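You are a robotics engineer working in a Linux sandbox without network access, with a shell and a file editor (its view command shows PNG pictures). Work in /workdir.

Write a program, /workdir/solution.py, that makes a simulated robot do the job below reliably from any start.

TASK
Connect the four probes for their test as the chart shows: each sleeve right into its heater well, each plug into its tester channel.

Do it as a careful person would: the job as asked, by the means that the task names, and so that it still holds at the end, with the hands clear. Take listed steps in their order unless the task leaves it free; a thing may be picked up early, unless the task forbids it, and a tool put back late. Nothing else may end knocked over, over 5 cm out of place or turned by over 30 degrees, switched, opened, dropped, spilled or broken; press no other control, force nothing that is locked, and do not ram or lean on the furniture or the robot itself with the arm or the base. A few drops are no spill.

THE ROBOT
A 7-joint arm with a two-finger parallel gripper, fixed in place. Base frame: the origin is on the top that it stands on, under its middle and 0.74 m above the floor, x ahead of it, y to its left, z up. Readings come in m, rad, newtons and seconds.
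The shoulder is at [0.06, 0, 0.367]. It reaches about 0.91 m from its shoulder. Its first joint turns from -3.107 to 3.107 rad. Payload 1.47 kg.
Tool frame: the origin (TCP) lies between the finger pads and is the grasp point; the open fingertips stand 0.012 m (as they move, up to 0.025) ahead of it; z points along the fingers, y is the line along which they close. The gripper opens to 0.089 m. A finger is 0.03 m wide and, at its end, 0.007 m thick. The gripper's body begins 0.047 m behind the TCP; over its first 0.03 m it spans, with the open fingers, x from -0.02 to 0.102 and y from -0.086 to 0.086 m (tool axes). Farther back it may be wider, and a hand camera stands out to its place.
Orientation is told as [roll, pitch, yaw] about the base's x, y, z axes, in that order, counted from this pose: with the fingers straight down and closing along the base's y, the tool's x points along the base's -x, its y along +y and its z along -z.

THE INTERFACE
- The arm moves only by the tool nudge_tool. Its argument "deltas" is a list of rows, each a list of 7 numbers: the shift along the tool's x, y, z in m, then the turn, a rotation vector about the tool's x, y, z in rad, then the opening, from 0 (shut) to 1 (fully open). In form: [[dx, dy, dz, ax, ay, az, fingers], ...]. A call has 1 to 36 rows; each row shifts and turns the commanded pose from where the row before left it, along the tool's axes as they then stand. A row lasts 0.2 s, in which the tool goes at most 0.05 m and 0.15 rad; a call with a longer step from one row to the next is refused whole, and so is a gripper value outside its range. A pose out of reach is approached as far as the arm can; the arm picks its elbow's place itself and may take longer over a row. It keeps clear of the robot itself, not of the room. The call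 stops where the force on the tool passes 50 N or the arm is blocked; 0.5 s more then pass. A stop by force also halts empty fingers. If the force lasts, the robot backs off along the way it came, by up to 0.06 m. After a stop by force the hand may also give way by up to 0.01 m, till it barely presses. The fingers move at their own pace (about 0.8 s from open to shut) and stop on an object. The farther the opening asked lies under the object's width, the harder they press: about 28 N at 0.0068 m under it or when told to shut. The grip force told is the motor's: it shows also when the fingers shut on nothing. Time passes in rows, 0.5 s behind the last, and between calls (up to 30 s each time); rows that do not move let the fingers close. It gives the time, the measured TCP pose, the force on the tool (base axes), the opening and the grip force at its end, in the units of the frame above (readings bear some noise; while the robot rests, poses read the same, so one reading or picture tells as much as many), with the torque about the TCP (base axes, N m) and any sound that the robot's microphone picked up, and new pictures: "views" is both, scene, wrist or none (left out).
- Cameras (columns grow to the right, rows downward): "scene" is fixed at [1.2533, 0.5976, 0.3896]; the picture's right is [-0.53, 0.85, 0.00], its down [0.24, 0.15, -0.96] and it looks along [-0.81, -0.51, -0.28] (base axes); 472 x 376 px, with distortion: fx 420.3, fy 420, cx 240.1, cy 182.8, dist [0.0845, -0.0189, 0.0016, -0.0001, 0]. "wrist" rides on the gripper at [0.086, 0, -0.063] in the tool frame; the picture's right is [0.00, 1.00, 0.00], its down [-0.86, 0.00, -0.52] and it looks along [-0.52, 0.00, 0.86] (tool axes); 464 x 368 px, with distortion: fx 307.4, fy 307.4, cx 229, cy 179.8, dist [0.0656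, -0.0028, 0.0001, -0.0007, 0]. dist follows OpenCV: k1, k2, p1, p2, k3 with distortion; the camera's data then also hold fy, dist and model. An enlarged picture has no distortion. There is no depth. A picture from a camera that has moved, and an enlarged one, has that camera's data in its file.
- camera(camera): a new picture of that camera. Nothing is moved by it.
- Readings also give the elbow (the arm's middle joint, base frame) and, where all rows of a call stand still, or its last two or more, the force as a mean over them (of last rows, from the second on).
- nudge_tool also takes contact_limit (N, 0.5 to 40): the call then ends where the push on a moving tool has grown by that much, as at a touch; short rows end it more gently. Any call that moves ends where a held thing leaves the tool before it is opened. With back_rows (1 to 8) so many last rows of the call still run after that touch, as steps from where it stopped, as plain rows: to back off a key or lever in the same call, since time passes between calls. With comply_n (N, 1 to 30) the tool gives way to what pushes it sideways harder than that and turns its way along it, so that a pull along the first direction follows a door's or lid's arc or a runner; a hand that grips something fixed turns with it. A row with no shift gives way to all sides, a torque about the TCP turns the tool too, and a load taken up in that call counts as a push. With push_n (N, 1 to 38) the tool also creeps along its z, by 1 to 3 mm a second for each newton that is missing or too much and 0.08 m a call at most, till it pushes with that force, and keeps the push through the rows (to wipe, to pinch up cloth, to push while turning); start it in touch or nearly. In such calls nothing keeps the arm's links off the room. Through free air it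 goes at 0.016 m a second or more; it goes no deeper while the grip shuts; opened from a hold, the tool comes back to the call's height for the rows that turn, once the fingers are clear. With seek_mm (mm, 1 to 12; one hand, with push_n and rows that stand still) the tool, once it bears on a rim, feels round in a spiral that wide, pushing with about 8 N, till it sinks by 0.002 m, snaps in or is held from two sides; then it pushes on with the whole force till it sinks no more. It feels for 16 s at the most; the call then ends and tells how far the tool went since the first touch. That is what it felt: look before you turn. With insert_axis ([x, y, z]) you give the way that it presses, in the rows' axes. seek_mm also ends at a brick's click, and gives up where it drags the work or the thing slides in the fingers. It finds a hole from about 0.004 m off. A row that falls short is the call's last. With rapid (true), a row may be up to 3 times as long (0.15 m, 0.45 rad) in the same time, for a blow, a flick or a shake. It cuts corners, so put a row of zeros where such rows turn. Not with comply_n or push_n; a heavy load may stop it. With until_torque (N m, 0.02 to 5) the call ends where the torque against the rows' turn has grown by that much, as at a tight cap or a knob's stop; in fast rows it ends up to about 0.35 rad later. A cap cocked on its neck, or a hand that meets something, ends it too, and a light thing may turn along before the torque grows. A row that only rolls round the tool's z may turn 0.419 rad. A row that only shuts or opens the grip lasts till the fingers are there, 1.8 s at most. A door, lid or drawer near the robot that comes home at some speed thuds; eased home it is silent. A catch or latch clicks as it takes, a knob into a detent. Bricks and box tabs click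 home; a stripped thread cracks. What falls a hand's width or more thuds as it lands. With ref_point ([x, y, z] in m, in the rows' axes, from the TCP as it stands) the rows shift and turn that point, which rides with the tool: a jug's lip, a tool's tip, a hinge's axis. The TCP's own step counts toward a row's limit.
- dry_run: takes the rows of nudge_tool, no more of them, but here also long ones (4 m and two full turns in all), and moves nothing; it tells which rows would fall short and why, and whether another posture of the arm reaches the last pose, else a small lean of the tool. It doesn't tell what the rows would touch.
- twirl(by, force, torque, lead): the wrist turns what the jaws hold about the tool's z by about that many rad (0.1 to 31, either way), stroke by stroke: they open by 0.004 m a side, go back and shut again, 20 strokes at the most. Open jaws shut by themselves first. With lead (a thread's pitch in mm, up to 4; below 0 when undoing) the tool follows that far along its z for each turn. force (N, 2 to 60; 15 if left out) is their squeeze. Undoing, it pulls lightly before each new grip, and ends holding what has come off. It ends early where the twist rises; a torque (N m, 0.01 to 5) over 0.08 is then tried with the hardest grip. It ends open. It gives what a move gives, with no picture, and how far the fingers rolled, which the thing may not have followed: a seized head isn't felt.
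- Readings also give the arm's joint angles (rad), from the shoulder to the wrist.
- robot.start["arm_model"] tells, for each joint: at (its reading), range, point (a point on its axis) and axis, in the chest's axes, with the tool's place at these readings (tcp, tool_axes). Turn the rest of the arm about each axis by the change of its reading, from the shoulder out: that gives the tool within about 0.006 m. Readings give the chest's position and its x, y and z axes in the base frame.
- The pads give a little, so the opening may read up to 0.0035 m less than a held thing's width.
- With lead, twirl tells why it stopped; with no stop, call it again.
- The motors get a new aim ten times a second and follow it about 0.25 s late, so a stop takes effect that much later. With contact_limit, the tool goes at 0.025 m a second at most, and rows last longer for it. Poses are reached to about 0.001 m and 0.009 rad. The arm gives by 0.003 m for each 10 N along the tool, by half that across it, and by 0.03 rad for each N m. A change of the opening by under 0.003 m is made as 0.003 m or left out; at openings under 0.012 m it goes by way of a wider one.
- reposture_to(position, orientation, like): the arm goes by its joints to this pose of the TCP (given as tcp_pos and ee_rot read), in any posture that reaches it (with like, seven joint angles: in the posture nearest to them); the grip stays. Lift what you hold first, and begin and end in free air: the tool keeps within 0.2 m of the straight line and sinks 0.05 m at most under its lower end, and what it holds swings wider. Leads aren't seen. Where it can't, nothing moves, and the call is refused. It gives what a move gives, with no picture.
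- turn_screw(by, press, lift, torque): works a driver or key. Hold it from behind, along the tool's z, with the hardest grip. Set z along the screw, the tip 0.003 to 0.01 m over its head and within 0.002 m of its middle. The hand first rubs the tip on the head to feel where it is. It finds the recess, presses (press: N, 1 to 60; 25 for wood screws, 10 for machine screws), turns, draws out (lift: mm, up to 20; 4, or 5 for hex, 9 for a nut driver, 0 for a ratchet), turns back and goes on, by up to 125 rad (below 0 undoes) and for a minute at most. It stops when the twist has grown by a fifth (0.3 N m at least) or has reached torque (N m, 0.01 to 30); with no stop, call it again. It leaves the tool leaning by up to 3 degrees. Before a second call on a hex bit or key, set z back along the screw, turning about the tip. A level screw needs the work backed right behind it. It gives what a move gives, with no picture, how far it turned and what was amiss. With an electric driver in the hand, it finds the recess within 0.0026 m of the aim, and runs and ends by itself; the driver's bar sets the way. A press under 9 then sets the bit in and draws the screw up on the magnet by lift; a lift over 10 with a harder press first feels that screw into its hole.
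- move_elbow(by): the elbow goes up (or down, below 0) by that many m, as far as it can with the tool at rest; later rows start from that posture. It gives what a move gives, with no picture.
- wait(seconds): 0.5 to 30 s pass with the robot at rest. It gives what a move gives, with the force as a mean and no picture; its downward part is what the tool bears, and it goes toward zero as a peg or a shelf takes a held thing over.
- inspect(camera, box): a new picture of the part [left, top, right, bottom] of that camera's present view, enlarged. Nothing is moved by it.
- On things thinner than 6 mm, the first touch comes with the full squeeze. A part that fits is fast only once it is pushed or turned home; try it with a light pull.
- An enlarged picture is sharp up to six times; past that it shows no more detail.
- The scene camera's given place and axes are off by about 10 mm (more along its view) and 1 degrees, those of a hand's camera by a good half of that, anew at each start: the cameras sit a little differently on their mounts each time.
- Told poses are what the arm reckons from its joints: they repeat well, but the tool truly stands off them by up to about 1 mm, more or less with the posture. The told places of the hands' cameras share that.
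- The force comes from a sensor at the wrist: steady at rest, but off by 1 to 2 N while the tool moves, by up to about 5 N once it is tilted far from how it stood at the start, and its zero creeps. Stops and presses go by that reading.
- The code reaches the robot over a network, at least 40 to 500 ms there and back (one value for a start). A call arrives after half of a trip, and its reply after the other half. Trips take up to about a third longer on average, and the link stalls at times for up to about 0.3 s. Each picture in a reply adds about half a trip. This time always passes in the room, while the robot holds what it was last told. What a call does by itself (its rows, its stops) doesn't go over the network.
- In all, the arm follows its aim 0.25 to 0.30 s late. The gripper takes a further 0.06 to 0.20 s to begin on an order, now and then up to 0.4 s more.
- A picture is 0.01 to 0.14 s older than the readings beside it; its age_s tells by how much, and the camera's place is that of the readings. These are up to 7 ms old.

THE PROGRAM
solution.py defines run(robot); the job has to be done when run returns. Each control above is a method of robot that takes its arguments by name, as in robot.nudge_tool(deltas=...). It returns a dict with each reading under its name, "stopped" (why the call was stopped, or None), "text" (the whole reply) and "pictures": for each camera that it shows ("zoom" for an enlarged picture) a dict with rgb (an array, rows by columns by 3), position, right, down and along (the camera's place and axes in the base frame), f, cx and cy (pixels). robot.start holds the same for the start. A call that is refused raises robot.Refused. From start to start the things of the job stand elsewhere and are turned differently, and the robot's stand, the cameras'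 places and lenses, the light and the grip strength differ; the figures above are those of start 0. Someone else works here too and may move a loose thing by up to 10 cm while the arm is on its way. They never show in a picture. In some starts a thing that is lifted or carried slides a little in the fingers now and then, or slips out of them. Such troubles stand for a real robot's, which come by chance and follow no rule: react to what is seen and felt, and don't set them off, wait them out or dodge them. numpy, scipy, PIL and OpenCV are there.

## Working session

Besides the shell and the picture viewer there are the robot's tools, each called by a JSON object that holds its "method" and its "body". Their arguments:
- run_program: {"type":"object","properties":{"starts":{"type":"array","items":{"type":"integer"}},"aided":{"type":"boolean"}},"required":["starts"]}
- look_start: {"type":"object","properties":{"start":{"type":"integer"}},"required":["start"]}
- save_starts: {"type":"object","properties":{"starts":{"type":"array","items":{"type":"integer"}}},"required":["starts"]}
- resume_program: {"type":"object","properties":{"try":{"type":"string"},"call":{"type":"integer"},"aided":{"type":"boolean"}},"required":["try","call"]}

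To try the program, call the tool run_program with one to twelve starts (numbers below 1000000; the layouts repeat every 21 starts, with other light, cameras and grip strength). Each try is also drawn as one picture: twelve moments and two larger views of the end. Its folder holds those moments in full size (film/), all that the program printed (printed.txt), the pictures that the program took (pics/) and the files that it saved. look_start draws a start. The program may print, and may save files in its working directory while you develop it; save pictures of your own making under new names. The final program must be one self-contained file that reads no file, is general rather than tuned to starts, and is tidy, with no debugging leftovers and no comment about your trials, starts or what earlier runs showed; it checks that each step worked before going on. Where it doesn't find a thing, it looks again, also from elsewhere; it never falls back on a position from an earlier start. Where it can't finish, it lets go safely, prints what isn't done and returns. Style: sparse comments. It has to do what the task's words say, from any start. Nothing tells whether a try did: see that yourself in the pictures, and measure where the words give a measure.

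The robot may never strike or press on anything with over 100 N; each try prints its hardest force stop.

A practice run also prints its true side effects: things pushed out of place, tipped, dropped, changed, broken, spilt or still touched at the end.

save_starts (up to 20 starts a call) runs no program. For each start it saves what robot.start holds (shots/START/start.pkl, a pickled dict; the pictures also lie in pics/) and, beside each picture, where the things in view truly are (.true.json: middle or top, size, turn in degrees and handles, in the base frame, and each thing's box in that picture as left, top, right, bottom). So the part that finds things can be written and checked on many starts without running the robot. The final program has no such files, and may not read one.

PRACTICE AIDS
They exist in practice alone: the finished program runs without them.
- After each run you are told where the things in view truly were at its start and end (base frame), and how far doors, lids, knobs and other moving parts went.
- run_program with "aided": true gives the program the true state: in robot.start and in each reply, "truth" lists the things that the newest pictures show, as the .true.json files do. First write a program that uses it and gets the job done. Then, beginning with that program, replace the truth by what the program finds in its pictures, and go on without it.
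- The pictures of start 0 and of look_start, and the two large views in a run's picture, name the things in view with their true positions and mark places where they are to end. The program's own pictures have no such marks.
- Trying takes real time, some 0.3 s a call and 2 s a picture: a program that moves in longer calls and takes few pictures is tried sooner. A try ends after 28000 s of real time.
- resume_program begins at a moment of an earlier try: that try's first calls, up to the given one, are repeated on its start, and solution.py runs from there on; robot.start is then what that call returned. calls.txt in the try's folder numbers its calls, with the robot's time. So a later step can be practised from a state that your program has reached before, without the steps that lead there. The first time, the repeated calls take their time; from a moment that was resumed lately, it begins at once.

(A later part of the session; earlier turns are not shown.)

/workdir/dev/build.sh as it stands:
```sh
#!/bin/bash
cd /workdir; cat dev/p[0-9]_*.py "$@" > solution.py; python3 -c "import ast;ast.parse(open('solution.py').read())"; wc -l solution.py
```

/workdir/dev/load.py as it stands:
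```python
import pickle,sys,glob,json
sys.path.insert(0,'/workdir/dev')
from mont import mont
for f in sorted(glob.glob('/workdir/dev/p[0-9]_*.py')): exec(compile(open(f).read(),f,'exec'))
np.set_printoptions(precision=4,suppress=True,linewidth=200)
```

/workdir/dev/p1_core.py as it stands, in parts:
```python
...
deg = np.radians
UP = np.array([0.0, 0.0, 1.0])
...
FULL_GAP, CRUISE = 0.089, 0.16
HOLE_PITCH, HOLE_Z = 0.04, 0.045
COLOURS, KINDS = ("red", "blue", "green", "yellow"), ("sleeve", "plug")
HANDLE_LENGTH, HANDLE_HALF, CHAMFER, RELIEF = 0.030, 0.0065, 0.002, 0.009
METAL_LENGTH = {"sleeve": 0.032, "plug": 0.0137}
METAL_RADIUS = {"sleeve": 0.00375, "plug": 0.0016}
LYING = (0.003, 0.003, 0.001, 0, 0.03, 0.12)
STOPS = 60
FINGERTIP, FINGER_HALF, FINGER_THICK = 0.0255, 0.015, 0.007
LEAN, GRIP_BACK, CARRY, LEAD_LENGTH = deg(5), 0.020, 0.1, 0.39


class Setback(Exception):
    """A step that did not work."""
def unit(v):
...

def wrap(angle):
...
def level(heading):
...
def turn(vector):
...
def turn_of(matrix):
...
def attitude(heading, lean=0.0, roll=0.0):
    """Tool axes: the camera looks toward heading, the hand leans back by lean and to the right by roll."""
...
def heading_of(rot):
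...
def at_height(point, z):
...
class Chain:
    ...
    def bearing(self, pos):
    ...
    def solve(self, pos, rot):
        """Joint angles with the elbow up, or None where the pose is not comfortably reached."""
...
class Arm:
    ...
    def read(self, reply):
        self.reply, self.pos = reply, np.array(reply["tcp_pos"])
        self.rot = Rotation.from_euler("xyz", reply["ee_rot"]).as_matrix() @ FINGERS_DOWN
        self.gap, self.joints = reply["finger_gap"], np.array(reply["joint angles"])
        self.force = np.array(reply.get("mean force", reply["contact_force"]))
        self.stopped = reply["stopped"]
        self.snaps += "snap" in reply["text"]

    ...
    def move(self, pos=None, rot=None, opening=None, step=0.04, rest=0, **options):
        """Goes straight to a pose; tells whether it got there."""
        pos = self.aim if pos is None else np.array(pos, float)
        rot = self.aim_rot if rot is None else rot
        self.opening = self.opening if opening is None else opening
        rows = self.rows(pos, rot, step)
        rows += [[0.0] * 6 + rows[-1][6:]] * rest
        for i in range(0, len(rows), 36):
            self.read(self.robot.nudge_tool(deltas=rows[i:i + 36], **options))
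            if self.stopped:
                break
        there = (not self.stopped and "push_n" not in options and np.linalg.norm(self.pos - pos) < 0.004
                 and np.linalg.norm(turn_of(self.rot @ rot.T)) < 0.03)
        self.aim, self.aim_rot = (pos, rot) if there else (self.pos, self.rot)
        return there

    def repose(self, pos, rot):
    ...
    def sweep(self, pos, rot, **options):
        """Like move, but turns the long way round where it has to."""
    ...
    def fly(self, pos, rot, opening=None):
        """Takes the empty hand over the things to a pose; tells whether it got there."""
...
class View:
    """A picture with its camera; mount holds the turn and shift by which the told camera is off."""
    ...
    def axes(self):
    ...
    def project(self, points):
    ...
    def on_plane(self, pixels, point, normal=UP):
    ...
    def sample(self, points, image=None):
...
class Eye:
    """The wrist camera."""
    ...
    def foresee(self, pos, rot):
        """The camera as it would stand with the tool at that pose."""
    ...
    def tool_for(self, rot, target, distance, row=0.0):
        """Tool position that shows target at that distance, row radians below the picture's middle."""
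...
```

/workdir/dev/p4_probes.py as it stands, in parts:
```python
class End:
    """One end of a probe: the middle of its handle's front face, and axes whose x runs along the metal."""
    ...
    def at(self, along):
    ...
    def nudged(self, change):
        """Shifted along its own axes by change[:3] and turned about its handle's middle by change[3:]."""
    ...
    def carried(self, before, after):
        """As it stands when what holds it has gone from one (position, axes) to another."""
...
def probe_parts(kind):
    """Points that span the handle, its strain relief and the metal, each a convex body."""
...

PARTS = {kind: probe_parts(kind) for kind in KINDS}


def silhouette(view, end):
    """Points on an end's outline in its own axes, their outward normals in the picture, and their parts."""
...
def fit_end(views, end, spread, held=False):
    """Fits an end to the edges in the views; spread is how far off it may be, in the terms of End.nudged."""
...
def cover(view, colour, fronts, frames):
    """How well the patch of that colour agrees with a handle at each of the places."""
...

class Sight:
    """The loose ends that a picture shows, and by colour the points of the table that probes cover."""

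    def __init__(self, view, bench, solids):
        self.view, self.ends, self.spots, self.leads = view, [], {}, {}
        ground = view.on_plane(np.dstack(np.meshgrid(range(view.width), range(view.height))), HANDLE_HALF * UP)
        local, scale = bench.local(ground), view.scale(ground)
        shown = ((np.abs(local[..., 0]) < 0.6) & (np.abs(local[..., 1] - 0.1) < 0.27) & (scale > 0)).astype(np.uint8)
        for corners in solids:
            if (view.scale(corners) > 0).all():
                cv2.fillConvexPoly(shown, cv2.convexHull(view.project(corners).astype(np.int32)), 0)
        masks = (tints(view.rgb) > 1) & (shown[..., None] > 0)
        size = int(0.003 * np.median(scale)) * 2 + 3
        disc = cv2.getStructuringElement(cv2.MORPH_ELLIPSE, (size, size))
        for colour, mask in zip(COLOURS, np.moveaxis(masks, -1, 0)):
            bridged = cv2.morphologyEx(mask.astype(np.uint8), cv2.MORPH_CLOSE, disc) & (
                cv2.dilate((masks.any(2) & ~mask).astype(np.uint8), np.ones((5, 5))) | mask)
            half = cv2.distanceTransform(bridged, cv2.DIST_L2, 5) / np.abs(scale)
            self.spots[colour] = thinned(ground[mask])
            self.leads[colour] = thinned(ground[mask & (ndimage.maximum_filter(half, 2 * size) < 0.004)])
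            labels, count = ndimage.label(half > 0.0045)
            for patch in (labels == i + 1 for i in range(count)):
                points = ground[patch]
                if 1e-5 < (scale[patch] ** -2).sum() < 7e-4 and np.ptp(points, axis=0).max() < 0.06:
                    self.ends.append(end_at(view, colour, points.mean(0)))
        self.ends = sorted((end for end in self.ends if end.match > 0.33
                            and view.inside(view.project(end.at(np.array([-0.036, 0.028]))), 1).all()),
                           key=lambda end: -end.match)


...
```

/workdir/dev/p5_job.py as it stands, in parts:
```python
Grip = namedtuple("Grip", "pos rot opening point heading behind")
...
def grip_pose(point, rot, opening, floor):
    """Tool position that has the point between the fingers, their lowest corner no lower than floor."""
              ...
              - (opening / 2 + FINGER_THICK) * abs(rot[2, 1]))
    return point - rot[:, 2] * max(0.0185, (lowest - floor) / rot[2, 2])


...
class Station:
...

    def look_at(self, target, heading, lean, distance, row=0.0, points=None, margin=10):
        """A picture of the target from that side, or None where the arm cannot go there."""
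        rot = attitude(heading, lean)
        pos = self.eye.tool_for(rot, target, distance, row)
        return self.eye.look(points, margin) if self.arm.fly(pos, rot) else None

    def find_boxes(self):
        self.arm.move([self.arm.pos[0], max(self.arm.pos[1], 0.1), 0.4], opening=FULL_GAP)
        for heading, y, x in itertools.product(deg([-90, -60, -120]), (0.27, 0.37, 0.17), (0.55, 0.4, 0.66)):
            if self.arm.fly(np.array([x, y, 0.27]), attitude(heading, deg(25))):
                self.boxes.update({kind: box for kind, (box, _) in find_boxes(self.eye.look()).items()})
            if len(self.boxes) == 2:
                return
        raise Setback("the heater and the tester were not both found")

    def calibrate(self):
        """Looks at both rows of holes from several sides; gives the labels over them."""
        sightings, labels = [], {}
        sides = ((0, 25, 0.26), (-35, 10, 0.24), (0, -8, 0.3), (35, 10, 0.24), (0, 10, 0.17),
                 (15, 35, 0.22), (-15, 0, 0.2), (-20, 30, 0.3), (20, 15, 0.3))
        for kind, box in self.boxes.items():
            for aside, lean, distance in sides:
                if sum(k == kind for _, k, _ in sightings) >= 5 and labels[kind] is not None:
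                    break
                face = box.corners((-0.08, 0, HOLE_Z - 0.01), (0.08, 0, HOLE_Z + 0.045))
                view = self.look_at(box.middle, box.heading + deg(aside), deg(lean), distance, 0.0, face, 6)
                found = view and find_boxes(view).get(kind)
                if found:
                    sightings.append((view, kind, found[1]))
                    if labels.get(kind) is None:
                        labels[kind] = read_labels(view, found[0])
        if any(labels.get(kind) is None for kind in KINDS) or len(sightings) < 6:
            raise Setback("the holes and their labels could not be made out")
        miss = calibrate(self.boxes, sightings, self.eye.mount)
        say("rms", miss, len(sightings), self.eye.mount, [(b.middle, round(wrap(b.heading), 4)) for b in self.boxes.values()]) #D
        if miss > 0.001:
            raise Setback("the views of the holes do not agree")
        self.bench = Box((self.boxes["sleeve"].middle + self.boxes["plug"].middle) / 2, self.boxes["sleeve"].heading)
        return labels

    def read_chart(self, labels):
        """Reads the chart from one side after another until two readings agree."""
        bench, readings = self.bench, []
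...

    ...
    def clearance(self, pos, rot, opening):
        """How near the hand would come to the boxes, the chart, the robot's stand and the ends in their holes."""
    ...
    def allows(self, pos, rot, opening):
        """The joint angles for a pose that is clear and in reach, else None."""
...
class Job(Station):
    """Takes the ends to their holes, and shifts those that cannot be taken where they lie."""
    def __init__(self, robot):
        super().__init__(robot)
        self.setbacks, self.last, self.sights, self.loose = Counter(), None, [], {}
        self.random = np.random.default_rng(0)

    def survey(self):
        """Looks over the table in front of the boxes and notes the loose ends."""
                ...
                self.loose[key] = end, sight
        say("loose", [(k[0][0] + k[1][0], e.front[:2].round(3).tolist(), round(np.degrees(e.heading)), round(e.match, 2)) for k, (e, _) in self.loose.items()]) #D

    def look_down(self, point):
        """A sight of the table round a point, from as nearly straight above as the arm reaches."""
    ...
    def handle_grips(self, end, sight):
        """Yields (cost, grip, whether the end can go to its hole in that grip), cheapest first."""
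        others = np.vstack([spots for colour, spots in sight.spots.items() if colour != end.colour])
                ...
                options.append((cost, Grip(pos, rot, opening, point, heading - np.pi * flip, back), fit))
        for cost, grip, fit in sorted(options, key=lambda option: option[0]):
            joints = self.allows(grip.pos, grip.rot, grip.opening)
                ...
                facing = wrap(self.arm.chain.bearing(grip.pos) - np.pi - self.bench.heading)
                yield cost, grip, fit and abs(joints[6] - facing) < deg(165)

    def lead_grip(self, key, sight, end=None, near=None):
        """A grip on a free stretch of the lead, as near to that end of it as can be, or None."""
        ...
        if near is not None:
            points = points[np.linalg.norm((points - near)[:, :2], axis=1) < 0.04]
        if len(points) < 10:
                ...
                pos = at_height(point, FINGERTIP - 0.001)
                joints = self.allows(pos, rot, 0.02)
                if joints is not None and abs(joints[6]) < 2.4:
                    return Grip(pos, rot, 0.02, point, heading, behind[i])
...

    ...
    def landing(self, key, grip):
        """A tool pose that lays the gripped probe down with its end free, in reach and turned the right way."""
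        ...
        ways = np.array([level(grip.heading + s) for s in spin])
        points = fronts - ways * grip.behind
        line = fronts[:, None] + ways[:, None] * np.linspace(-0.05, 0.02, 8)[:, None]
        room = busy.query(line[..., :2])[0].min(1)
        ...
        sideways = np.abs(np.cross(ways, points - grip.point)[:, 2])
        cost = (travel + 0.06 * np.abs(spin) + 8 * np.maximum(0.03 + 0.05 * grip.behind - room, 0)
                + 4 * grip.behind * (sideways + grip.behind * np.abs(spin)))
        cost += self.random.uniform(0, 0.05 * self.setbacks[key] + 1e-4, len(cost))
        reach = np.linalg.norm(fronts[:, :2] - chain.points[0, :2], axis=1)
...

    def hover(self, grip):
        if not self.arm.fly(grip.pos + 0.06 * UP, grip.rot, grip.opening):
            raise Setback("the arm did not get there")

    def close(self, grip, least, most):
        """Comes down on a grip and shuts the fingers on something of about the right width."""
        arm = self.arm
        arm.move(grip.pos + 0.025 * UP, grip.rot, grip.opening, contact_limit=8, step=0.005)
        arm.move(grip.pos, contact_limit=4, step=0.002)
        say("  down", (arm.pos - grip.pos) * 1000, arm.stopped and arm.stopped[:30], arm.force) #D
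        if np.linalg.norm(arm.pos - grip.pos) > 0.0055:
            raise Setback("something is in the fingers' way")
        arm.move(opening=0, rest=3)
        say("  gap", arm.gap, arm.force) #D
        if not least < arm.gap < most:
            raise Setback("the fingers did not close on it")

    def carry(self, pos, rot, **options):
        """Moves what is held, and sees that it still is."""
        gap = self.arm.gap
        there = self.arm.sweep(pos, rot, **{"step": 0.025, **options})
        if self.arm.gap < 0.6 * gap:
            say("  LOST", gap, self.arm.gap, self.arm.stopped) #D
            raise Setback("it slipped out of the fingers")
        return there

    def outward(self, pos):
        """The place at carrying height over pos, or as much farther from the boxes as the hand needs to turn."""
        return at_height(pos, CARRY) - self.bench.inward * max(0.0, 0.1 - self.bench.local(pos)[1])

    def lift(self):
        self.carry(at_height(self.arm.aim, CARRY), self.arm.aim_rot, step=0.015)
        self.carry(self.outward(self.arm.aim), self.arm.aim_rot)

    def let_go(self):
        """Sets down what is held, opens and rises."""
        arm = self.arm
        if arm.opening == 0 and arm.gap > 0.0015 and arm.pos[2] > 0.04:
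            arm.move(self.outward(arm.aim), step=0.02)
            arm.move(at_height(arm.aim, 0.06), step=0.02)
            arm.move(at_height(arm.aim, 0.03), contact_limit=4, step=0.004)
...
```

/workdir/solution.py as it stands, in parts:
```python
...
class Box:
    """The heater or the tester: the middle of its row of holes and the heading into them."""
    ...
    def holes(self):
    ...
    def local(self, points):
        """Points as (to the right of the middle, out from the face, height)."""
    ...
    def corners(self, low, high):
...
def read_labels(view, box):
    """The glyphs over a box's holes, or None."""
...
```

```bash
cd /workdir; cp dev/p5_job.py dev/old_job.py; python3 - <<'EOF'
import re
s=open('dev/p1_core.py').read()
s=s.replace('''LYING = (0.003, 0.003, 0.001, 0, 0.03, 0.12)
STOPS = 60
FINGERTIP, FINGER_HALF, FINGER_THICK = 0.0255, 0.015, 0.007
LEAN, GRIP_BACK, CARRY, LEAD_LENGTH = deg(5), 0.020, 0.1, 0.39
''','''LEAD_LENGTH = 0.39
FINGERTIP, FINGER_HALF, FINGER_THICK = 0.0255, 0.015, 0.007
LEAN, GRIP_BACK, GRIP_REACH, CARRY = deg(6), 0.020, 0.0185, 0.09
''')
s=s.replace('''        self.force = np.array(reply.get("mean force", reply["contact_force"]))
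        self.stopped = reply["stopped"]
''','''        self.wrench = np.array([reply["contact_force"], reply["torque"]])
        self.stopped = reply["stopped"]
''')
s=s.replace('''        self.reply, self.pos = reply, np.array(reply["tcp_pos"])
''','''        self.reply = reply #D
        self.pos = np.array(reply["tcp_pos"])
''')
s=s.replace('''        self.aim, self.aim_rot = (pos, rot) if there else (self.pos, self.rot)
        return there
''','''        if not there:
            pos, rot = self.pos, self.rot
        elif rest:
            pos, rot = (pos + self.pos) / 2, turn(turn_of(self.rot @ rot.T) / 2) @ rot
        self.aim, self.aim_rot = pos, rot
        return there

    def give(self, shift, spin=np.zeros(3), lever=np.zeros(3)):
        """A small step in contact, turning about the point at lever from the TCP."""
        self.move(self.aim + shift + lever - turn(spin) @ lever, turn(spin) @ self.aim_rot, step=0.003, rest=1)
''')
open('dev/p1_core.py','w').write(s)

s=open('dev/p4_probes.py').read()
s=s.replace('''PARTS = {kind: probe_parts(kind) for kind in KINDS}
''','''PARTS = {kind: probe_parts(kind) for kind in KINDS}
LYING = (0.003, 0.003, 0, 0, 0, 0.12)
STOPS = 60
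''')
s=s.replace('''class Sight:''','''def held_end(view, expected):
    """How an end sits in the fingers. One picture tells little along its rays, so small changes are not believed."""
    end = fit_end([view], expected, (0.001, 0.0003, 0.002, 0, 0.05, 0), True)
    if end.match < 0.5:
        guesses = [expected.nudged(np.array([0, 0, z, 0, tilt, 0])) for z in (0, -0.005) for tilt in (-0.2, 0, 0.2)]
        others = [fit_end([view], guess, (0.002, 0.0003, 0.003, 0, 0.1, 0), True) for guess in guesses]
        end = max([end] + others, key=lambda e: e.match - 0.1 * (e is not end))
    ray, change = unit(end.tip - view.pos), end.tip - expected.tip
    across = np.linalg.norm(np.cross(change, ray))
    tip = end.tip - ray * (change @ ray - np.clip(change @ ray, -across, across))
    say("  raw", change @ expected.frame * 1000, np.degrees(end.pitch - expected.pitch).round(1), end.match.round(2)) #D
    if abs(end.pitch - expected.pitch) < 0.07:
        end.frame = expected.frame
    end.front = tip - end.frame[:, 0] * METAL_LENGTH[end.kind]
    return end


def hole_seen(view, home):
    """The middle of a hole as the picture shows it, looked for close to where it is expected."""
    radius = 0.0043 if home.kind == "sleeve" else 0.0023
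    plane = np.array([home.frame[:, 1], UP])
    angles = np.linspace(0, 2 * np.pi, 24, endpoint=False)
    ring = np.stack([np.cos(angles), np.sin(angles)], 1) @ plane
    places = home.front + np.array(list(itertools.product(np.arange(-0.002, 0.0021, 0.0001), repeat=2))) @ plane
    grey = cv2.GaussianBlur(np.log(view.rgb.mean(2, dtype=np.float32) + 10), (0, 0), 1)
    inner, outer = (view.sample(places[:, None] + ring * (radius + side), grey) for side in (-0.0003, 0.0003))
    contrast = np.clip(outer - inner, -0.3, 0.3).mean(1)
    say("  hole", (places[contrast.argmax()] - home.front) * 1000, contrast.max().round(2)) #D
    return places[contrast.argmax()] if contrast.max() > 0.15 else home.front


def end_in_hole(view, home):
    """The end as it sticks in its hole, or None if it is not there."""
    guesses = [home.nudged(np.array([-out, 0, 0, 0, 0, 0])) for out in np.arange(0, METAL_LENGTH[home.kind], 0.005)]
    end = max((fit_end([view], e, (0.003, 0.001, 0.0003, 0, 0.02, 0.02)) for e in guesses), key=lambda e: e.match)
    tag("seat", end); say("  seat", home.colour, home.kind, (end.front - home.front) @ home.frame * 1000, round(end.match, 2)) #D
    return end if end.match > 0.35 and np.abs((end.front - home.front) @ home.frame[:, 1:]).max() < 0.004 else None


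class Sight:''')
open('dev/p4_probes.py','w').write(s)

s=open('dev/p5_job.py').read()
a=s.index('    def look_at(self'); b=s.index('    def read_chart(self')
s=s[:a]+'''    def look_at(self, target, heading, lean, distance, row=0.0, points=None, margin=10):
        """A picture of the target from that side, or None where the arm cannot go there."""
        rot = attitude(heading, lean)
        pos = self.eye.tool_for(rot, target, distance, row)
        return self.eye.look(points, margin) if self.arm.fly(pos, rot, FULL_GAP) else None

    def set_up(self):
        self.arm.move([self.arm.pos[0], max(self.arm.pos[1], 0.1), 0.4], opening=FULL_GAP)
        for heading, y, x in itertools.product(deg([-90, -60, -120]), (0.27, 0.37, 0.17), (0.55, 0.4, 0.66)):
            if self.arm.fly(np.array([x, y, 0.27]), attitude(heading, deg(25))):
                self.boxes.update({kind: box for kind, (box, _) in find_boxes(self.eye.look()).items()})
            if len(self.boxes) == 2:
                labels = self.measure_boxes()
                if labels:
                    return self.read_chart(labels)
                self.boxes, self.eye.mount[:] = {}, 0
        raise Setback("the holes of the heater and the tester were not found")

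    def view_holes(self, kind):
        """Sightings of a box's holes that agree, from several sides, and the labels over the holes."""
        box, rows, agreed, labels = self.boxes[kind], [], [], None
        face = box.corners((-0.08, 0, HOLE_Z - 0.01), (0.08, 0, HOLE_Z + 0.045))
        for aside, lean, distance in ((0, 25, 0.26), (-35, 10, 0.24), (0, -5, 0.3), (35, 10, 0.24), (0, 10, 0.18),
                                      (15, 35, 0.22), (-15, 0, 0.2), (-20, 30, 0.3), (20, 15, 0.3)):
            view = self.look_at(box.middle, box.heading + deg(aside), deg(lean), distance, 0.0, face, 6)
            found = view and find_boxes(view).get(kind)
            if found:
                rows.append((view, *found))
                middle = np.median([row[1].middle for row in rows], 0)
                agreed = [row for row in rows if np.linalg.norm(row[1].middle - middle) < 0.015]
                labels = next((l for l in (read_labels(*row[:2]) for row in agreed) if l is not None), None)
            if len(agreed) >= 5 and labels is not None:
                break
        return [(view, kind, pixels) for view, _, pixels in agreed], labels if len(agreed) >= 3 else None

    def measure_boxes(self):
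        """Places the boxes and the camera exactly; gives the labels of the holes, or None if it failed."""
        sightings, labels = [], {}
        for kind in KINDS:
            seen, labels[kind] = self.view_holes(kind)
            if labels[kind] is None:
                return None
            sightings += seen
        miss = calibrate(self.boxes, sightings, self.eye.mount)
        say("rms", round(miss * 1000, 2), len(sightings), self.eye.mount, [(b.middle, round(wrap(b.heading), 4)) for b in self.boxes.values()]) #D
        self.bench = Box((self.boxes["sleeve"].middle + self.boxes["plug"].middle) / 2, self.boxes["sleeve"].heading)
        return labels if miss < 0.001 else None

'''+s[b:]
s=s.replace("max(0.0185, (lowest","max(GRIP_REACH, (lowest")
s=s.replace('''self.setbacks, self.last, self.sights, self.loose = Counter(), None, [], {}''','''self.setbacks, self.last, self.sights, self.loose, self.proud = Counter(), None, [], {}, {}''')
s=s.replace('''say("loose", [(k[0][0] + k[1][0], e.front[:2].round(3).tolist(), round(np.degrees(e.heading)), round(e.match, 2)) for k, (e, _) in self.loose.items()]) #D''','''say("loose", *[f"{k[0][0]}{k[1][0]}({e.front[0]*1000:.0f},{self.bench.local(e.front)[1]*1000:.0f},{np.degrees(e.heading):.0f})" for k, (e, _) in self.loose.items()]) #D''')
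s=s.replace("[:, :2], axis=1) < 0.04]","[:, :2], axis=1) < 0.07]")
s=s.replace('''                joints = self.allows(pos, rot, 0.02)
''','''                joints = self.allows(pos, rot, 0.02 if near is not None else 0.028)
''')
s=s.replace('''        points = fronts - ways * grip.behind
''','''        ahead = min(grip.behind, 0.12)
        points = fronts - ways * ahead
''')
s=s.replace('''        cost = (travel + 0.06 * np.abs(spin) + 8 * np.maximum(0.03 + 0.05 * grip.behind - room, 0)
                + 4 * grip.behind * (sideways + grip.behind * np.abs(spin)))
''','''        drawn = (grip.point - points) @ level(grip.heading)
        cost = (travel + 0.06 * np.abs(spin) + 8 * np.maximum(0.03 + 0.05 * ahead - room, 0)
                + 4 * ahead * (sideways + ahead * np.abs(spin)))
        if ahead > 0.04:
            cost += 3 * np.maximum(min(grip.behind - ahead, 0.08) - drawn, 0)
''')
a=s.index('    def hover(self')
s=s[:a]+'''    def hover(self, grip):
        if not self.arm.fly(grip.pos + 0.06 * UP, grip.rot, grip.opening):
            raise Setback("the arm did not get there")

    def close(self, grip, least, most):
        """Comes down on a grip and shuts the fingers on something of about the right width."""
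        arm = self.arm
        arm.move(grip.pos + 0.025 * UP, grip.rot, grip.opening, contact_limit=8, step=0.005, rest=1)
        if not arm.stopped:
            arm.move(grip.pos, grip.rot, contact_limit=4, step=0.002)
        say("  down", (arm.pos - grip.pos) * 1000, arm.stopped and arm.stopped[:30], arm.wrench[0]) #D
        if np.linalg.norm(arm.pos - grip.pos) > 0.0055:
            raise Setback("something is in the fingers' way")
        arm.move(opening=0, rest=3)
        say("  gap", arm.gap) #D
        if not least < arm.gap < most:
            arm.move(opening=grip.opening, rest=2)
            raise Setback("the fingers did not close on it")

    def carry(self, pos, rot, limit=10, **options):
        """Moves what is held, gently, and sees that it still is; tells whether it got there."""
        gap = self.arm.gap
        there = self.arm.sweep(pos, rot, **{"step": 0.01, "contact_limit": limit, **options})
        if not there: say("  short", (self.arm.pos - pos) * 1000, self.arm.wrench[0], self.arm.stopped and self.arm.stopped[:60]) #D
        if self.arm.gap < 0.6 * gap:
            say("  LOST", gap, self.arm.gap, self.arm.pos, self.arm.stopped) #D
            raise Setback("it slipped out of the fingers")
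        return there

    def bring_over(self, pos, rot):
        """Lifts what is held and takes it over pos, turning it only well clear of the boxes."""
        here, facing = at_height(self.arm.aim, CARRY), self.arm.aim_rot
        near, far = (p - self.bench.inward * max(0.0, 0.085 - self.bench.local(p)[1]) for p in (here, at_height(pos, CARRY)))
        for place, frame in ((here, facing), (near, facing), (far, rot), (at_height(pos, CARRY), rot)):
            moves = np.linalg.norm(place - self.arm.aim) > 0.003 or np.linalg.norm(turn_of(frame @ self.arm.rot.T)) > 0.03
            if moves and not self.carry(place, frame):
                raise Setback("its lead is caught")

    def lay(self, pos, rot):
        self.bring_over(pos, rot)
        self.carry(pos + 0.002 * UP, rot, 4, step=0.004)
        self.arm.move(opening=0.022, rest=2)

    def let_go(self):
        """Sets down what is held, opens and rises."""
        arm = self.arm
        if arm.opening == 0:
            if arm.gap > 0.0015:
                arm.move(arm.aim - self.bench.inward * max(0.0, 0.08 - self.bench.local(arm.aim)[1]), contact_limit=10)
                arm.move(at_height(arm.aim, 0.028), contact_limit=4, step=0.004)
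            arm.move(opening=0.022, rest=2)
        arm.move(at_height(arm.aim, max(arm.aim[2], CRUISE)), step=0.02)

    def shift(self, key, grip, width):
        """Lays a probe's end somewhere better."""
        place = self.landing(key, grip)
        self.hover(grip)
        self.close(grip, *width)
        self.lay(*place)

    def take(self, end, sight, grip):
        """Grips an end by its handle; gives it as it is held, with the picture that shows it so."""
        arm = self.arm
        self.hover(grip)
        view = self.eye.look(end.at(np.array([-0.05, 0.05])) + [[0, 0, -0.006], [0, 0, 0.04]], 12)
        ray = (sight.view.pos - end.middle) / (sight.view.pos - end.middle)[2]
        fronts = end.front + np.outer(np.arange(-0.002, 0.045, 0.001), ray)
        score = cover(view, end.colour, fronts, np.array([end.frame] * len(fronts)))
        end = End(end.colour, end.kind, fronts[score > score.max() - 0.05].mean(0), end.frame)
        end = fit_end([sight.view, view], end, (0.003, 0.003, 0.003, 0, 0.1, 0.05))
        tag("near", end); say("  near", end.front * 1000, np.degrees([end.heading, end.pitch]), round(end.match, 2), score.max().round(2)) #D
        lying = end.middle[2] < HANDLE_HALF + 0.0015 and abs(end.pitch) < 0.05
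        if lying:
            end.front, end.frame = view.on_plane(view.project(end.front), HANDLE_HALF * UP), turn(end.heading * UP)
        end = fit_end([view], end, (0.001, 0.001, 0, 0, 0, 0.02))
        if end.match < 0.3:
            raise Setback("it is no longer where it was")
        grip = next((g for g, fit in self.handle_grips(end, sight) if fit), None)
        if grip is None:
            raise Setback("it cannot be taken as it lies")
        self.close(grip, 0.011, 0.015)
        frame = turn(heading_of(arm.rot) * UP) @ turn([0, -end.pitch, 0])
        middle = end.middle - arm.rot[:, 1] * ((end.middle - arm.pos) @ arm.rot[:, 1])
        held = End(end.colour, end.kind, middle + frame[:, 0] * HANDLE_LENGTH / 2, frame)
        view = self.eye.look(held.at(np.array([-0.045, METAL_LENGTH[held.kind] + 0.04])), 3)
        prior = held #D
        held = fit_end([view], held, (0.002, 0.0015, 0, 0, 0 if lying else 0.04, 0), True)
        tag("grip", held); say("  grip", lying, (held.tip - prior.tip) @ prior.frame * 1000, np.degrees(held.pitch).round(1), round(held.match, 2)) #D
        if held.match < 0.15:
            raise Setback("the fingers hold something else")
        return held, view

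    def poise(self, key, axis, tip):
        """Tool axes that point the held end at its hole; axis and tip are in the tool's axes."""
        home, lean = self.home(key), np.arctan2(axis[2], -axis[0])
        for extra, roll in itertools.product(deg([0, 2, 4]), deg([0, 8, -8, 16, -16])):
            rot = attitude(home.heading, lean + extra, roll)
            pos = home.tip - rot @ tip
            ways = (0.01 * level(self.arm.chain.bearing(pos)), CARRY * UP / 2 - 0.07 * home.frame[:, 0])
            if self.clearance(pos, rot, 0.014) > 0.0008 and all(self.arm.chain.solve(pos + way, rot) is not None for way in ways):
                return rot
        raise Setback("it cannot go into its hole as it is held")

    def present(self, key, held, view):
        """Brings a held end before its hole; gives the tool's axes, the tip in these axes, and the hole."""
        arm, home = self.arm, self.home(key)
        axis, tip = arm.rot.T @ held.frame[:, 0], arm.rot.T @ (held.tip - arm.pos)
        for attempt in range(4):
            rot = self.poise(key, axis, tip)
            pos = home.at(-0.016) - 0.004 * UP - rot @ tip
            if attempt == 0:
                self.bring_over(pos, rot)
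            if not self.carry(pos, rot, 8, rest=1):
                raise Setback("the way to the hole is barred")
            expected = held.carried(view.pose, self.eye.foresee(arm.pos, arm.rot).pose)
            view = self.eye.look(np.array([expected.at(-0.045), home.front + 0.012 * UP]), 3)
            held = held_end(view, expected)
            tag("poise", held); say("  poise", (held.tip - expected.tip) @ expected.frame * 1000, np.degrees(held.pitch).round(1), arm.gap, arm.wrench[0]) #D
            axis, tip = arm.rot.T @ held.frame[:, 0], arm.rot.T @ (held.tip - arm.pos)
            if held.match < 0.2 or abs(held.pitch) > 0.5 or (held.middle - arm.pos) @ arm.rot[:, 2] > FINGERTIP:
                raise Setback("it has slid too far in the fingers")
            if abs(held.pitch - expected.pitch) < 0.05 and np.linalg.norm(held.tip - expected.tip) < 0.003:
                return self.poise(key, axis, tip), tip, hole_seen(view, home)
        raise Setback("it keeps sliding in the fingers")

    def feed(self, key, rot, tip, hole, unloaded):
        """Pushes a held end on in short steps, yielding sideways so that it does not bind; gives how deep it got."""
        arm, inward, snaps = self.arm, self.home(key).frame[:, 0], self.arm.snaps
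        for _ in range(60):
            force, torque = arm.wrench - unloaded
            push, depth = -force @ inward, (arm.pos + arm.rot @ tip - hole) @ inward
            missing = METAL_LENGTH[key[1]] - depth
            lever = arm.rot @ tip - inward * depth / 2
            moment = torque - np.cross(lever, force)
            moment -= np.clip(moment, -0.06, 0.06)
            trace(f"{depth*1000:.1f}:{push:.0f}", (arm.pos + arm.rot @ tip - hole) * 1000, force, torque - np.cross(lever, force), turn_of(arm.rot @ rot.T) * 1000, arm.snaps - snaps, arm.gap, arm.stopped) #D
            enough = 8 if depth < 0.004 else 4 if arm.snaps > snaps else 30 if missing > 0.001 else 24
            if push > enough or missing < -0.005 or arm.gap < 0.008 or arm.stopped:
                break
            rot = turn(np.clip(0.03 * moment, -0.01, 0.01)) @ rot
            step = 0.002 if depth < 0.004 else 0.003 if push > 3 else 0.004
            arm.give(step * inward + 0.0002 * (force + push * inward), turn_of(rot @ arm.rot.T) / 2, lever)
        say("  feed", (arm.pos + arm.rot @ tip - hole)[[0, 2]] * 1000, "snap" if arm.snaps > snaps else "NOSNAP", arm.stopped or "") #D
        for _ in range(8):
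            force = arm.wrench[0] - unloaded[0]
            if np.linalg.norm(force) < 2.5:
                break
            arm.give(0.0003 * force + 0.0002 * (force @ inward) * inward)
        return depth

    def insert(self, key, rot, tip, hole):
        """Puts a held end into its hole, feeling for it where it does not enter at once."""
        arm, inward = self.arm, self.home(key).frame[:, 0]
        for attempt, lower in enumerate((0, 0, 0.002, -0.002)):
            self.carry(hole - 0.003 * inward - lower * UP - rot @ tip, rot, 15, step=0.005, rest=1)
            self.carry(hole - 0.002 * inward - lower * UP - rot @ tip, rot, 15, rest=1)
            unloaded = arm.wrench
            if attempt:
                self.carry(arm.aim, rot, None, push_n=9, seek_mm=4, insert_axis=(rot.T @ inward).tolist(), rest=2)
                say("  seek", (arm.pos + arm.rot @ tip - hole) * 1000, arm.stopped and arm.stopped[:70]) #D
                arm.give(-0.001 * inward)
            if self.feed(key, rot, tip, hole, unloaded) > 0.005:
                return
            self.eye.look(np.array([arm.pos + arm.rot @ tip - 0.08 * inward, hole + 0.012 * UP]), 3); tag("jam") #D
            self.carry(arm.aim - 0.008 * inward, arm.aim_rot, 20)
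        raise Setback("it would not go into its hole")

    def release(self):
        self.arm.move(opening=0.021, rest=2)
        self.arm.move(self.arm.aim - 0.003 * self.bench.inward)

    def connect(self, key, end, sight, grip):
        held, view = self.take(end, sight, grip)
        source = self.arm.pos, self.arm.rot
        try:
            self.insert(key, *self.present(key, held, view))
        except Setback:
            if self.arm.gap > 0.008:
                self.lay(*source)
            raise
        self.placed.add(key)
        self.release()

    def press_home(self, key):
        """Grips an end that stands out of its hole and pushes it on."""
        arm, end, home = self.arm, self.proud[key], self.home(key)
        rot = self.poise(key, *(attitude(0, LEAN).T @ v for v in (
            level(0), level(0) * (METAL_LENGTH[key[1]] + GRIP_BACK) + attitude(0, LEAN)[:, 2] * GRIP_REACH)))
        point = end.at(-GRIP_BACK)
        grip = Grip(point - rot[:, 2] * GRIP_REACH, rot, 0.024, point, home.heading, GRIP_BACK)
        self.hover(grip)
        unloaded = arm.wrench
        self.close(grip, 0.011, 0.016)
        self.feed(key, rot, arm.rot.T @ (end.tip - arm.pos), home.front, unloaded)
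        self.release()

    def check(self, kind):
        """Looks which ends stick in a box, and which of them are not right in."""
        box, keys = self.boxes[kind], [key for key in self.wiring if key[1] == kind]
        row = box.corners((-0.07, 0, HOLE_Z - 0.01), (0.07, 0.07, HOLE_Z + 0.01))
        found = {}
        for aside, lean in ((0, 8), (-25, 0), (25, 15), (-50, 10)):
            view = self.look_at(box.at(0, 0.02, HOLE_Z), box.heading + deg(aside), deg(lean), 0.22, 0.0, row, 6)
            for key in keys:
                if view and key not in found and cover_near_hole(view, self.home(key)):
                    found.update({key: end for end in [end_in_hole(view, self.home(key))] if end})
            if view and all(key in found for key in keys if key in self.placed):
                break
        self.placed = self.placed - set(keys) | set(found)
        self.proud = {key: end for key, end in {**self.proud, **found}.items()
                      if key in self.placed and self.boxes[key[1]].local(end.front)[1] > 0.002}

    def advance(self, key):
        """Connects an end, or else lays it so that it can be connected."""
        end, sight = self.loose.get(key, (None, None))
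        if end and np.linalg.norm(end.middle[:2] - self.arm.chain.points[0, :2]) < 0.76:
            sight = self.look_down(end.middle)
            near = [e for e in sight.ends if e.colour == key[0] and np.linalg.norm(e.middle - end.middle) < 0.06]
            near.sort(key=lambda e: e.kind != key[1])
            if not near and not self.setbacks[key]:
                raise Setback("it is no longer where it was")
            end = near[0] if near else end
            if end.kind != key[1] and (key[0], end.kind) not in self.placed:
                key = key[0], end.kind
            end.kind = key[1]
            grip, fit = next(self.handle_grips(end, sight), (None, False)) if near else (None, False)
            say("  above", key, end.front[:2] * 1000, round(np.degrees(end.heading)), round(end.match, 2), grip and (grip.pos[2].round(4), round(grip.opening, 3), grip.behind, np.degrees(wrap(grip.heading - end.heading)).round(), grip.rot[2, 1].round(2)), fit) #D
            if fit and self.setbacks[key] % 4 != 3:
                return self.connect(key, end, sight, grip)
            if grip and self.setbacks[key] % 8 != 7:
                return self.shift(key, grip, (0.007, 0.019))
        grips = [self.lead_grip(key, s, end) for s in self.sights]
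        grip = min((g for g in grips if g), key=lambda g: g.behind, default=None)
        grip = grip and self.lead_grip(key, self.look_down(grip.point), end, grip.point)
        if grip is None:
            raise Setback("no free stretch of its lead is in reach")
        say("  lead", grip.point, np.degrees(grip.heading).round(), grip.behind.round(3)) #D
        self.shift(key, grip, (0.0015, 0.0075))

    def urgency(self, key):
        """Lower for the ends to take first: of a probe already begun, sleeves, those near the boxes and lying free."""
        begun = any(k[0] == key[0] for k in self.placed)
        cost = 0.15 * self.setbacks[key] - 1.0 * begun - 0.3 * (key == self.last) + 1.2 * (key[1] == "plug" and not begun)
        if key not in self.loose:
            return cost + 0.6
        ends = [end for k, (end, _) in self.loose.items() if k[0] == key[0]]
        ready = next(self.handle_grips(*self.loose[key]), (None, False))[1]
        return cost + min(self.bench.local(end.middle)[1] for end in ends) + 0.06 * (not ready)

    def step(self):
        """Brings one end nearer to being connected, and looks at the box afterward."""
        proud = [key for key in self.proud if self.setbacks[key] < 4 or len(self.placed) == len(self.wiring)]
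        if not proud:
            self.survey()
        key = proud[0] if proud else min((key for key in self.wiring if key not in self.placed), key=self.urgency)
        say(f"== {self.arm.reply['time']:.0f}s", *key, self.setbacks[key], "PROUD" if proud else "") #D
        before, failed = set(self.placed), False
        try:
            self.press_home(key) if proud else self.advance(key)
        except Setback as setback:
            say("  SETBACK", setback) #D
            failed = True
        self.let_go()
        for kind in KINDS:
            if kind == key[1] and (failed or proud) or any(k[1] == kind for k in self.placed - before):
                self.check(kind)
        self.setbacks[key] += failed or key == self.last and (key in self.proud or key not in self.placed)
        self.last = key

    def undone(self):
        return [key for key in itertools.product(COLOURS, KINDS) if key not in self.placed or key in self.proud]

    def work(self):
        self.set_up()
        for _ in range(60):
            self.step()
            if not self.undone():
                for kind in KINDS:
                    self.check(kind)
                if not self.undone():
                    return
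        raise Setback("too many steps went wrong")


def run(robot):
    job = Job(robot)
    try:
        job.work()
        outcome = "All four probes are connected as the chart shows."
    except (Setback, robot.Refused) as reason:
        outcome = f"Not done ({reason}). Not connected: {', '.join(' '.join(key) for key in job.undone())}."
    job.let_go()
    job.arm.move(at_height(job.arm.aim, max(job.arm.aim[2], 0.25)))
    print(outcome)
'''
s=s.replace('''"""Yields (cost, grip, whether the end can go to its hole in that grip), cheapest first."""''','''"""Yields (grip, whether the end can go to its hole in that grip), the best first."""''')
s=s.replace('''        for cost, grip, fit in sorted(options''','''        for _, grip, fit in sorted(options''').replace("yield cost, grip, fit and","yield grip, fit and")
s=s.replace("if view and key not in found and cover_near_hole(view, self.home(key)):","if view and key not in found:")
open('dev/p5_job.py','w').write(s)

s=open('dev/p4_probes.py').read()
s=s.replace('''    end = max((fit_end([view], e, (0.003, 0.001, 0.0003, 0, 0.02, 0.02)) for e in guesses), key=lambda e: e.match)
''','''    score = cover(view, home.colour, np.array([e.front for e in guesses]), np.array([home.frame] * len(guesses)))
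    if score.max() < 0.3:
        return None
    fits = [fit_end([view], guesses[i], (0.003, 0.001, 0.0003, 0, 0.02, 0.02)) for i in {0, score.argmax()}]
    end = max(fits, key=lambda e: e.match)
''').replace("round(end.match, 2)) #D\n    return end if end.match > 0.35","round(end.match, 2), score.max().round(2)) #D\n    return end if end.match > 0.35")
open('dev/p4_probes.py','w').write(s)

s=open('dev/p1_core.py').read()
s=s.replace('''        for i in range(0, len(rows), 36):
            self.read(self.robot.nudge_tool(deltas=rows[i:i + 36], **options))''','''        options = {name: value for name, value in options.items() if value is not None}
        for i in range(0, len(rows), 36):
            self.read(self.robot.nudge_tool(deltas=rows[i:i + 36], **options))''')
open('dev/p1_core.py','w').write(s)
EOF
cat > dev/dbg2.py <<'EOF'


import pickle, sys, time
np.set_printoptions(precision=3, suppress=True, linewidth=250, legacy="1.25")
LOG = open("log.txt", "w"); TRACE = open("trace.txt", "w"); PICS = []; TRUTH = [None]
def fmt(x):
    if isinstance(x, np.ndarray) and x.ndim == 1 and np.abs(x).max() > 0.9: return "[" + " ".join(f"{v:.1f}" for v in x) + "]"
    return x
def say(*a):
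    print(*map(fmt, a), file=LOG, flush=True)
    if a[0].startswith("=="): print(*a, file=TRACE, flush=True)
def trace(short, *a):
    print(" " + short, end="", file=LOG); print(short, *map(fmt, a), file=TRACE, flush=True)
_look = Eye.look
def look(self, points=None, margin=10):
    v = _look(self, points, margin); arm = self.arm
    if not PICS or PICS[-1]["P"]["rgb"] is not v.rgb:
        PICS.append(dict(P=dict(rgb=v.rgb, position=v.told_pos, right=v.told_axes[0], down=v.told_axes[1], along=v.told_axes[2], f=v.focal[0], fy=v.focal[1], cx=v.middle[0], cy=v.middle[1], dist=v.dist), p=arm.pos, R=arm.rot, q=arm.joints, gap=arm.gap, mount=v.mount.copy(), t=arm.reply["time"], truth=TRUTH[0], placed=set(JOB[0].placed)))
    return v
Eye.look = look
def tag(name, end=None):
    PICS[-1]["tag"] = name
    print(f" [{len(PICS)-1}]", end="", file=LOG)
    if end is not None:
        PICS[-1].setdefault("ends", []).append((end.colour, end.kind, end.front, end.frame))
        for t in (TRUTH[0] or []) if name != "seat" else []:
            if end.colour in t["name"] and end.kind in t["name"]:
                mid = end.at((METAL_LENGTH[end.kind] - HANDLE_LENGTH) / 2)
                print("<", fmt((np.array(t["centre"]) - mid) @ end.frame * 1000 + 1e-9), "tilt", t.get("tilt"), ">", end="", file=LOG)
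_init = Job.__init__; JOB = []
def init(self, robot):
    _init(self, robot); JOB.append(self)
Job.__init__ = init
class Proxy:
    def __init__(self, robot): self.r = robot
    def __getattr__(self, n):
        f = getattr(self.r, n)
        if n not in ("camera", "inspect", "nudge_tool", "reposture_to"): return f
        def g(**k):
            out = f(**k); CALLS[0] += 1
            if n in ("camera", "inspect"): TRUTH[0] = out.get("truth")
            for l in out["text"].splitlines():
                if l.startswith("heard") and "snap" not in l: say("  HEARD", l)
            if out.get("stopped") and "as much as was asked" not in out["stopped"] and "seek_mm" not in k: say("  STOP", CALLS[0], out["stopped"][:150])
            return out
        return g
CALLS = [0]
_run = run
def run(robot):
    t0 = time.time()
    try: _run(Proxy(robot))
    finally:
        j = JOB[0]; PICS[0]["boxes"] = {k: (b.middle, b.heading) for k, b in j.boxes.items()}; PICS[0]["wiring"] = j.wiring
        pickle.dump(PICS, open("log.pkl", "wb")); say("END", j.arm.reply["time"], len(PICS), "real", round(time.time() - t0), "cpu", round(time.process_time()), {k: v for k, v in j.setbacks.items() if v})
EOF
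dev/build.sh dev/dbg2.py; python3 -m pyflakes solution.py 2>/dev/null | head; cat > /tmp/t.py <<'EOF'
exec(open('/workdir/dev/load.py').read())
def say(*a): print(*a)
def tag(*a): pass
L=pickle.load(open('runs/012_start1/log.pkl','rb'))
class R: start=pickle.load(open('shots/1/start.pkl','rb'))
j=Job(R); j.boxes={k:Box(*v) for k,v in L[0]['boxes'].items()}; j.eye.mount[:]=L[20]['mount']
j.bench=Box((j.boxes["sleeve"].middle+j.boxes["plug"].middle)/2,j.boxes["sleeve"].heading)
j.wiring=dict(zip([(c,k) for k in KINDS for c in COLOURS],[0,1,2,3,2,0,3,1]))
V=lambda i:View(L[i]['P'],L[i]['mount'])
j.sights=[j.sight(V(14)),j.sight(V(15))]
for s in j.sights:
    for e in s.ends: j.loose.setdefault((e.colour,e.kind),(e,s)); print(e.colour,e.kind,e.front,round(e.match,2))
key=('green','sleeve'); end=j.loose[key][0]
gs=[j.lead_grip(key,s,end) for s in j.sights]; print([(g.point,g.behind) for g in gs if g])
g=min((g for g in gs if g),key=lambda g:g.behind)
g=j.lead_grip(key,j.sight(V(17)),end,g.point); print(g and (g.point,g.behind)); j.landing(key,g)
for a,b in ((30,31),(42,43),(48,49),(54,55),(61,62),(80,81),(102,103)):
    e=End(*L[a]['ends'][0]).carried(V(a).pose,V(b).pose); h=held_end(V(b),e); print((h.tip-e.tip)@e.frame*1000)
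EOF
python3 /tmp/t.py
```

```text
1345 solution.py
red plug [0.2153 0.3096 0.0065] 0.83
blue plug [0.319  0.3597 0.0065] 0.81
green plug [0.2852 0.1843 0.0065] 0.79
yellow plug [0.4183 0.277  0.0065] 0.77
red sleeve [0.6628 0.2646 0.0065] 0.82
blue sleeve [0.7688 0.349  0.0065] 0.79
green sleeve [0.733  0.1399 0.0065] 0.78
yellow plug [0.4189 0.2763 0.0065] 0.78
yellow sleeve [0.8571 0.1777 0.0065] 0.74
[(array([0.4055, 0.1729, 0.0065]), np.float64(0.32962951050070727)), (array([0.4046, 0.1729, 0.0065]), np.float64(0.32945316941449015))]
(array([0.4128, 0.1711, 0.0065]), np.float64(0.32170614198804115))
  landing [0.4498 0.1961 0.    ] [-6.6473  0.    ] room 0.06650894318295614 behind 0.32170614198804115
  raw [0.2872 0.1854 1.3179] 2.7 0.63
[0.2872 0.1854 1.3179]
  raw [ 1.5991  0.0573 -1.0211] 0.0 0.79
[ 0.0431  0.057  -0.1105]
  raw [-1.2391  0.1884  2.4248] 3.4 0.79
[-0.744   0.1904  2.1793]
  raw [ 1.5021  0.1328 -0.6546] 0.2 0.75
[0.1857 0.1267 0.0148]
  raw [ 2.0864 -0.0219 -1.3295] -0.4 0.78
[ 0.036  -0.0352 -0.1185]
  raw [0.7586 0.1717 0.6249] 1.5 0.54
[0.7586 0.1717 0.6249]
  raw [1.3168 0.0874 1.4843] 6.0 0.78
[1.3168 0.0874 1.4843]
```

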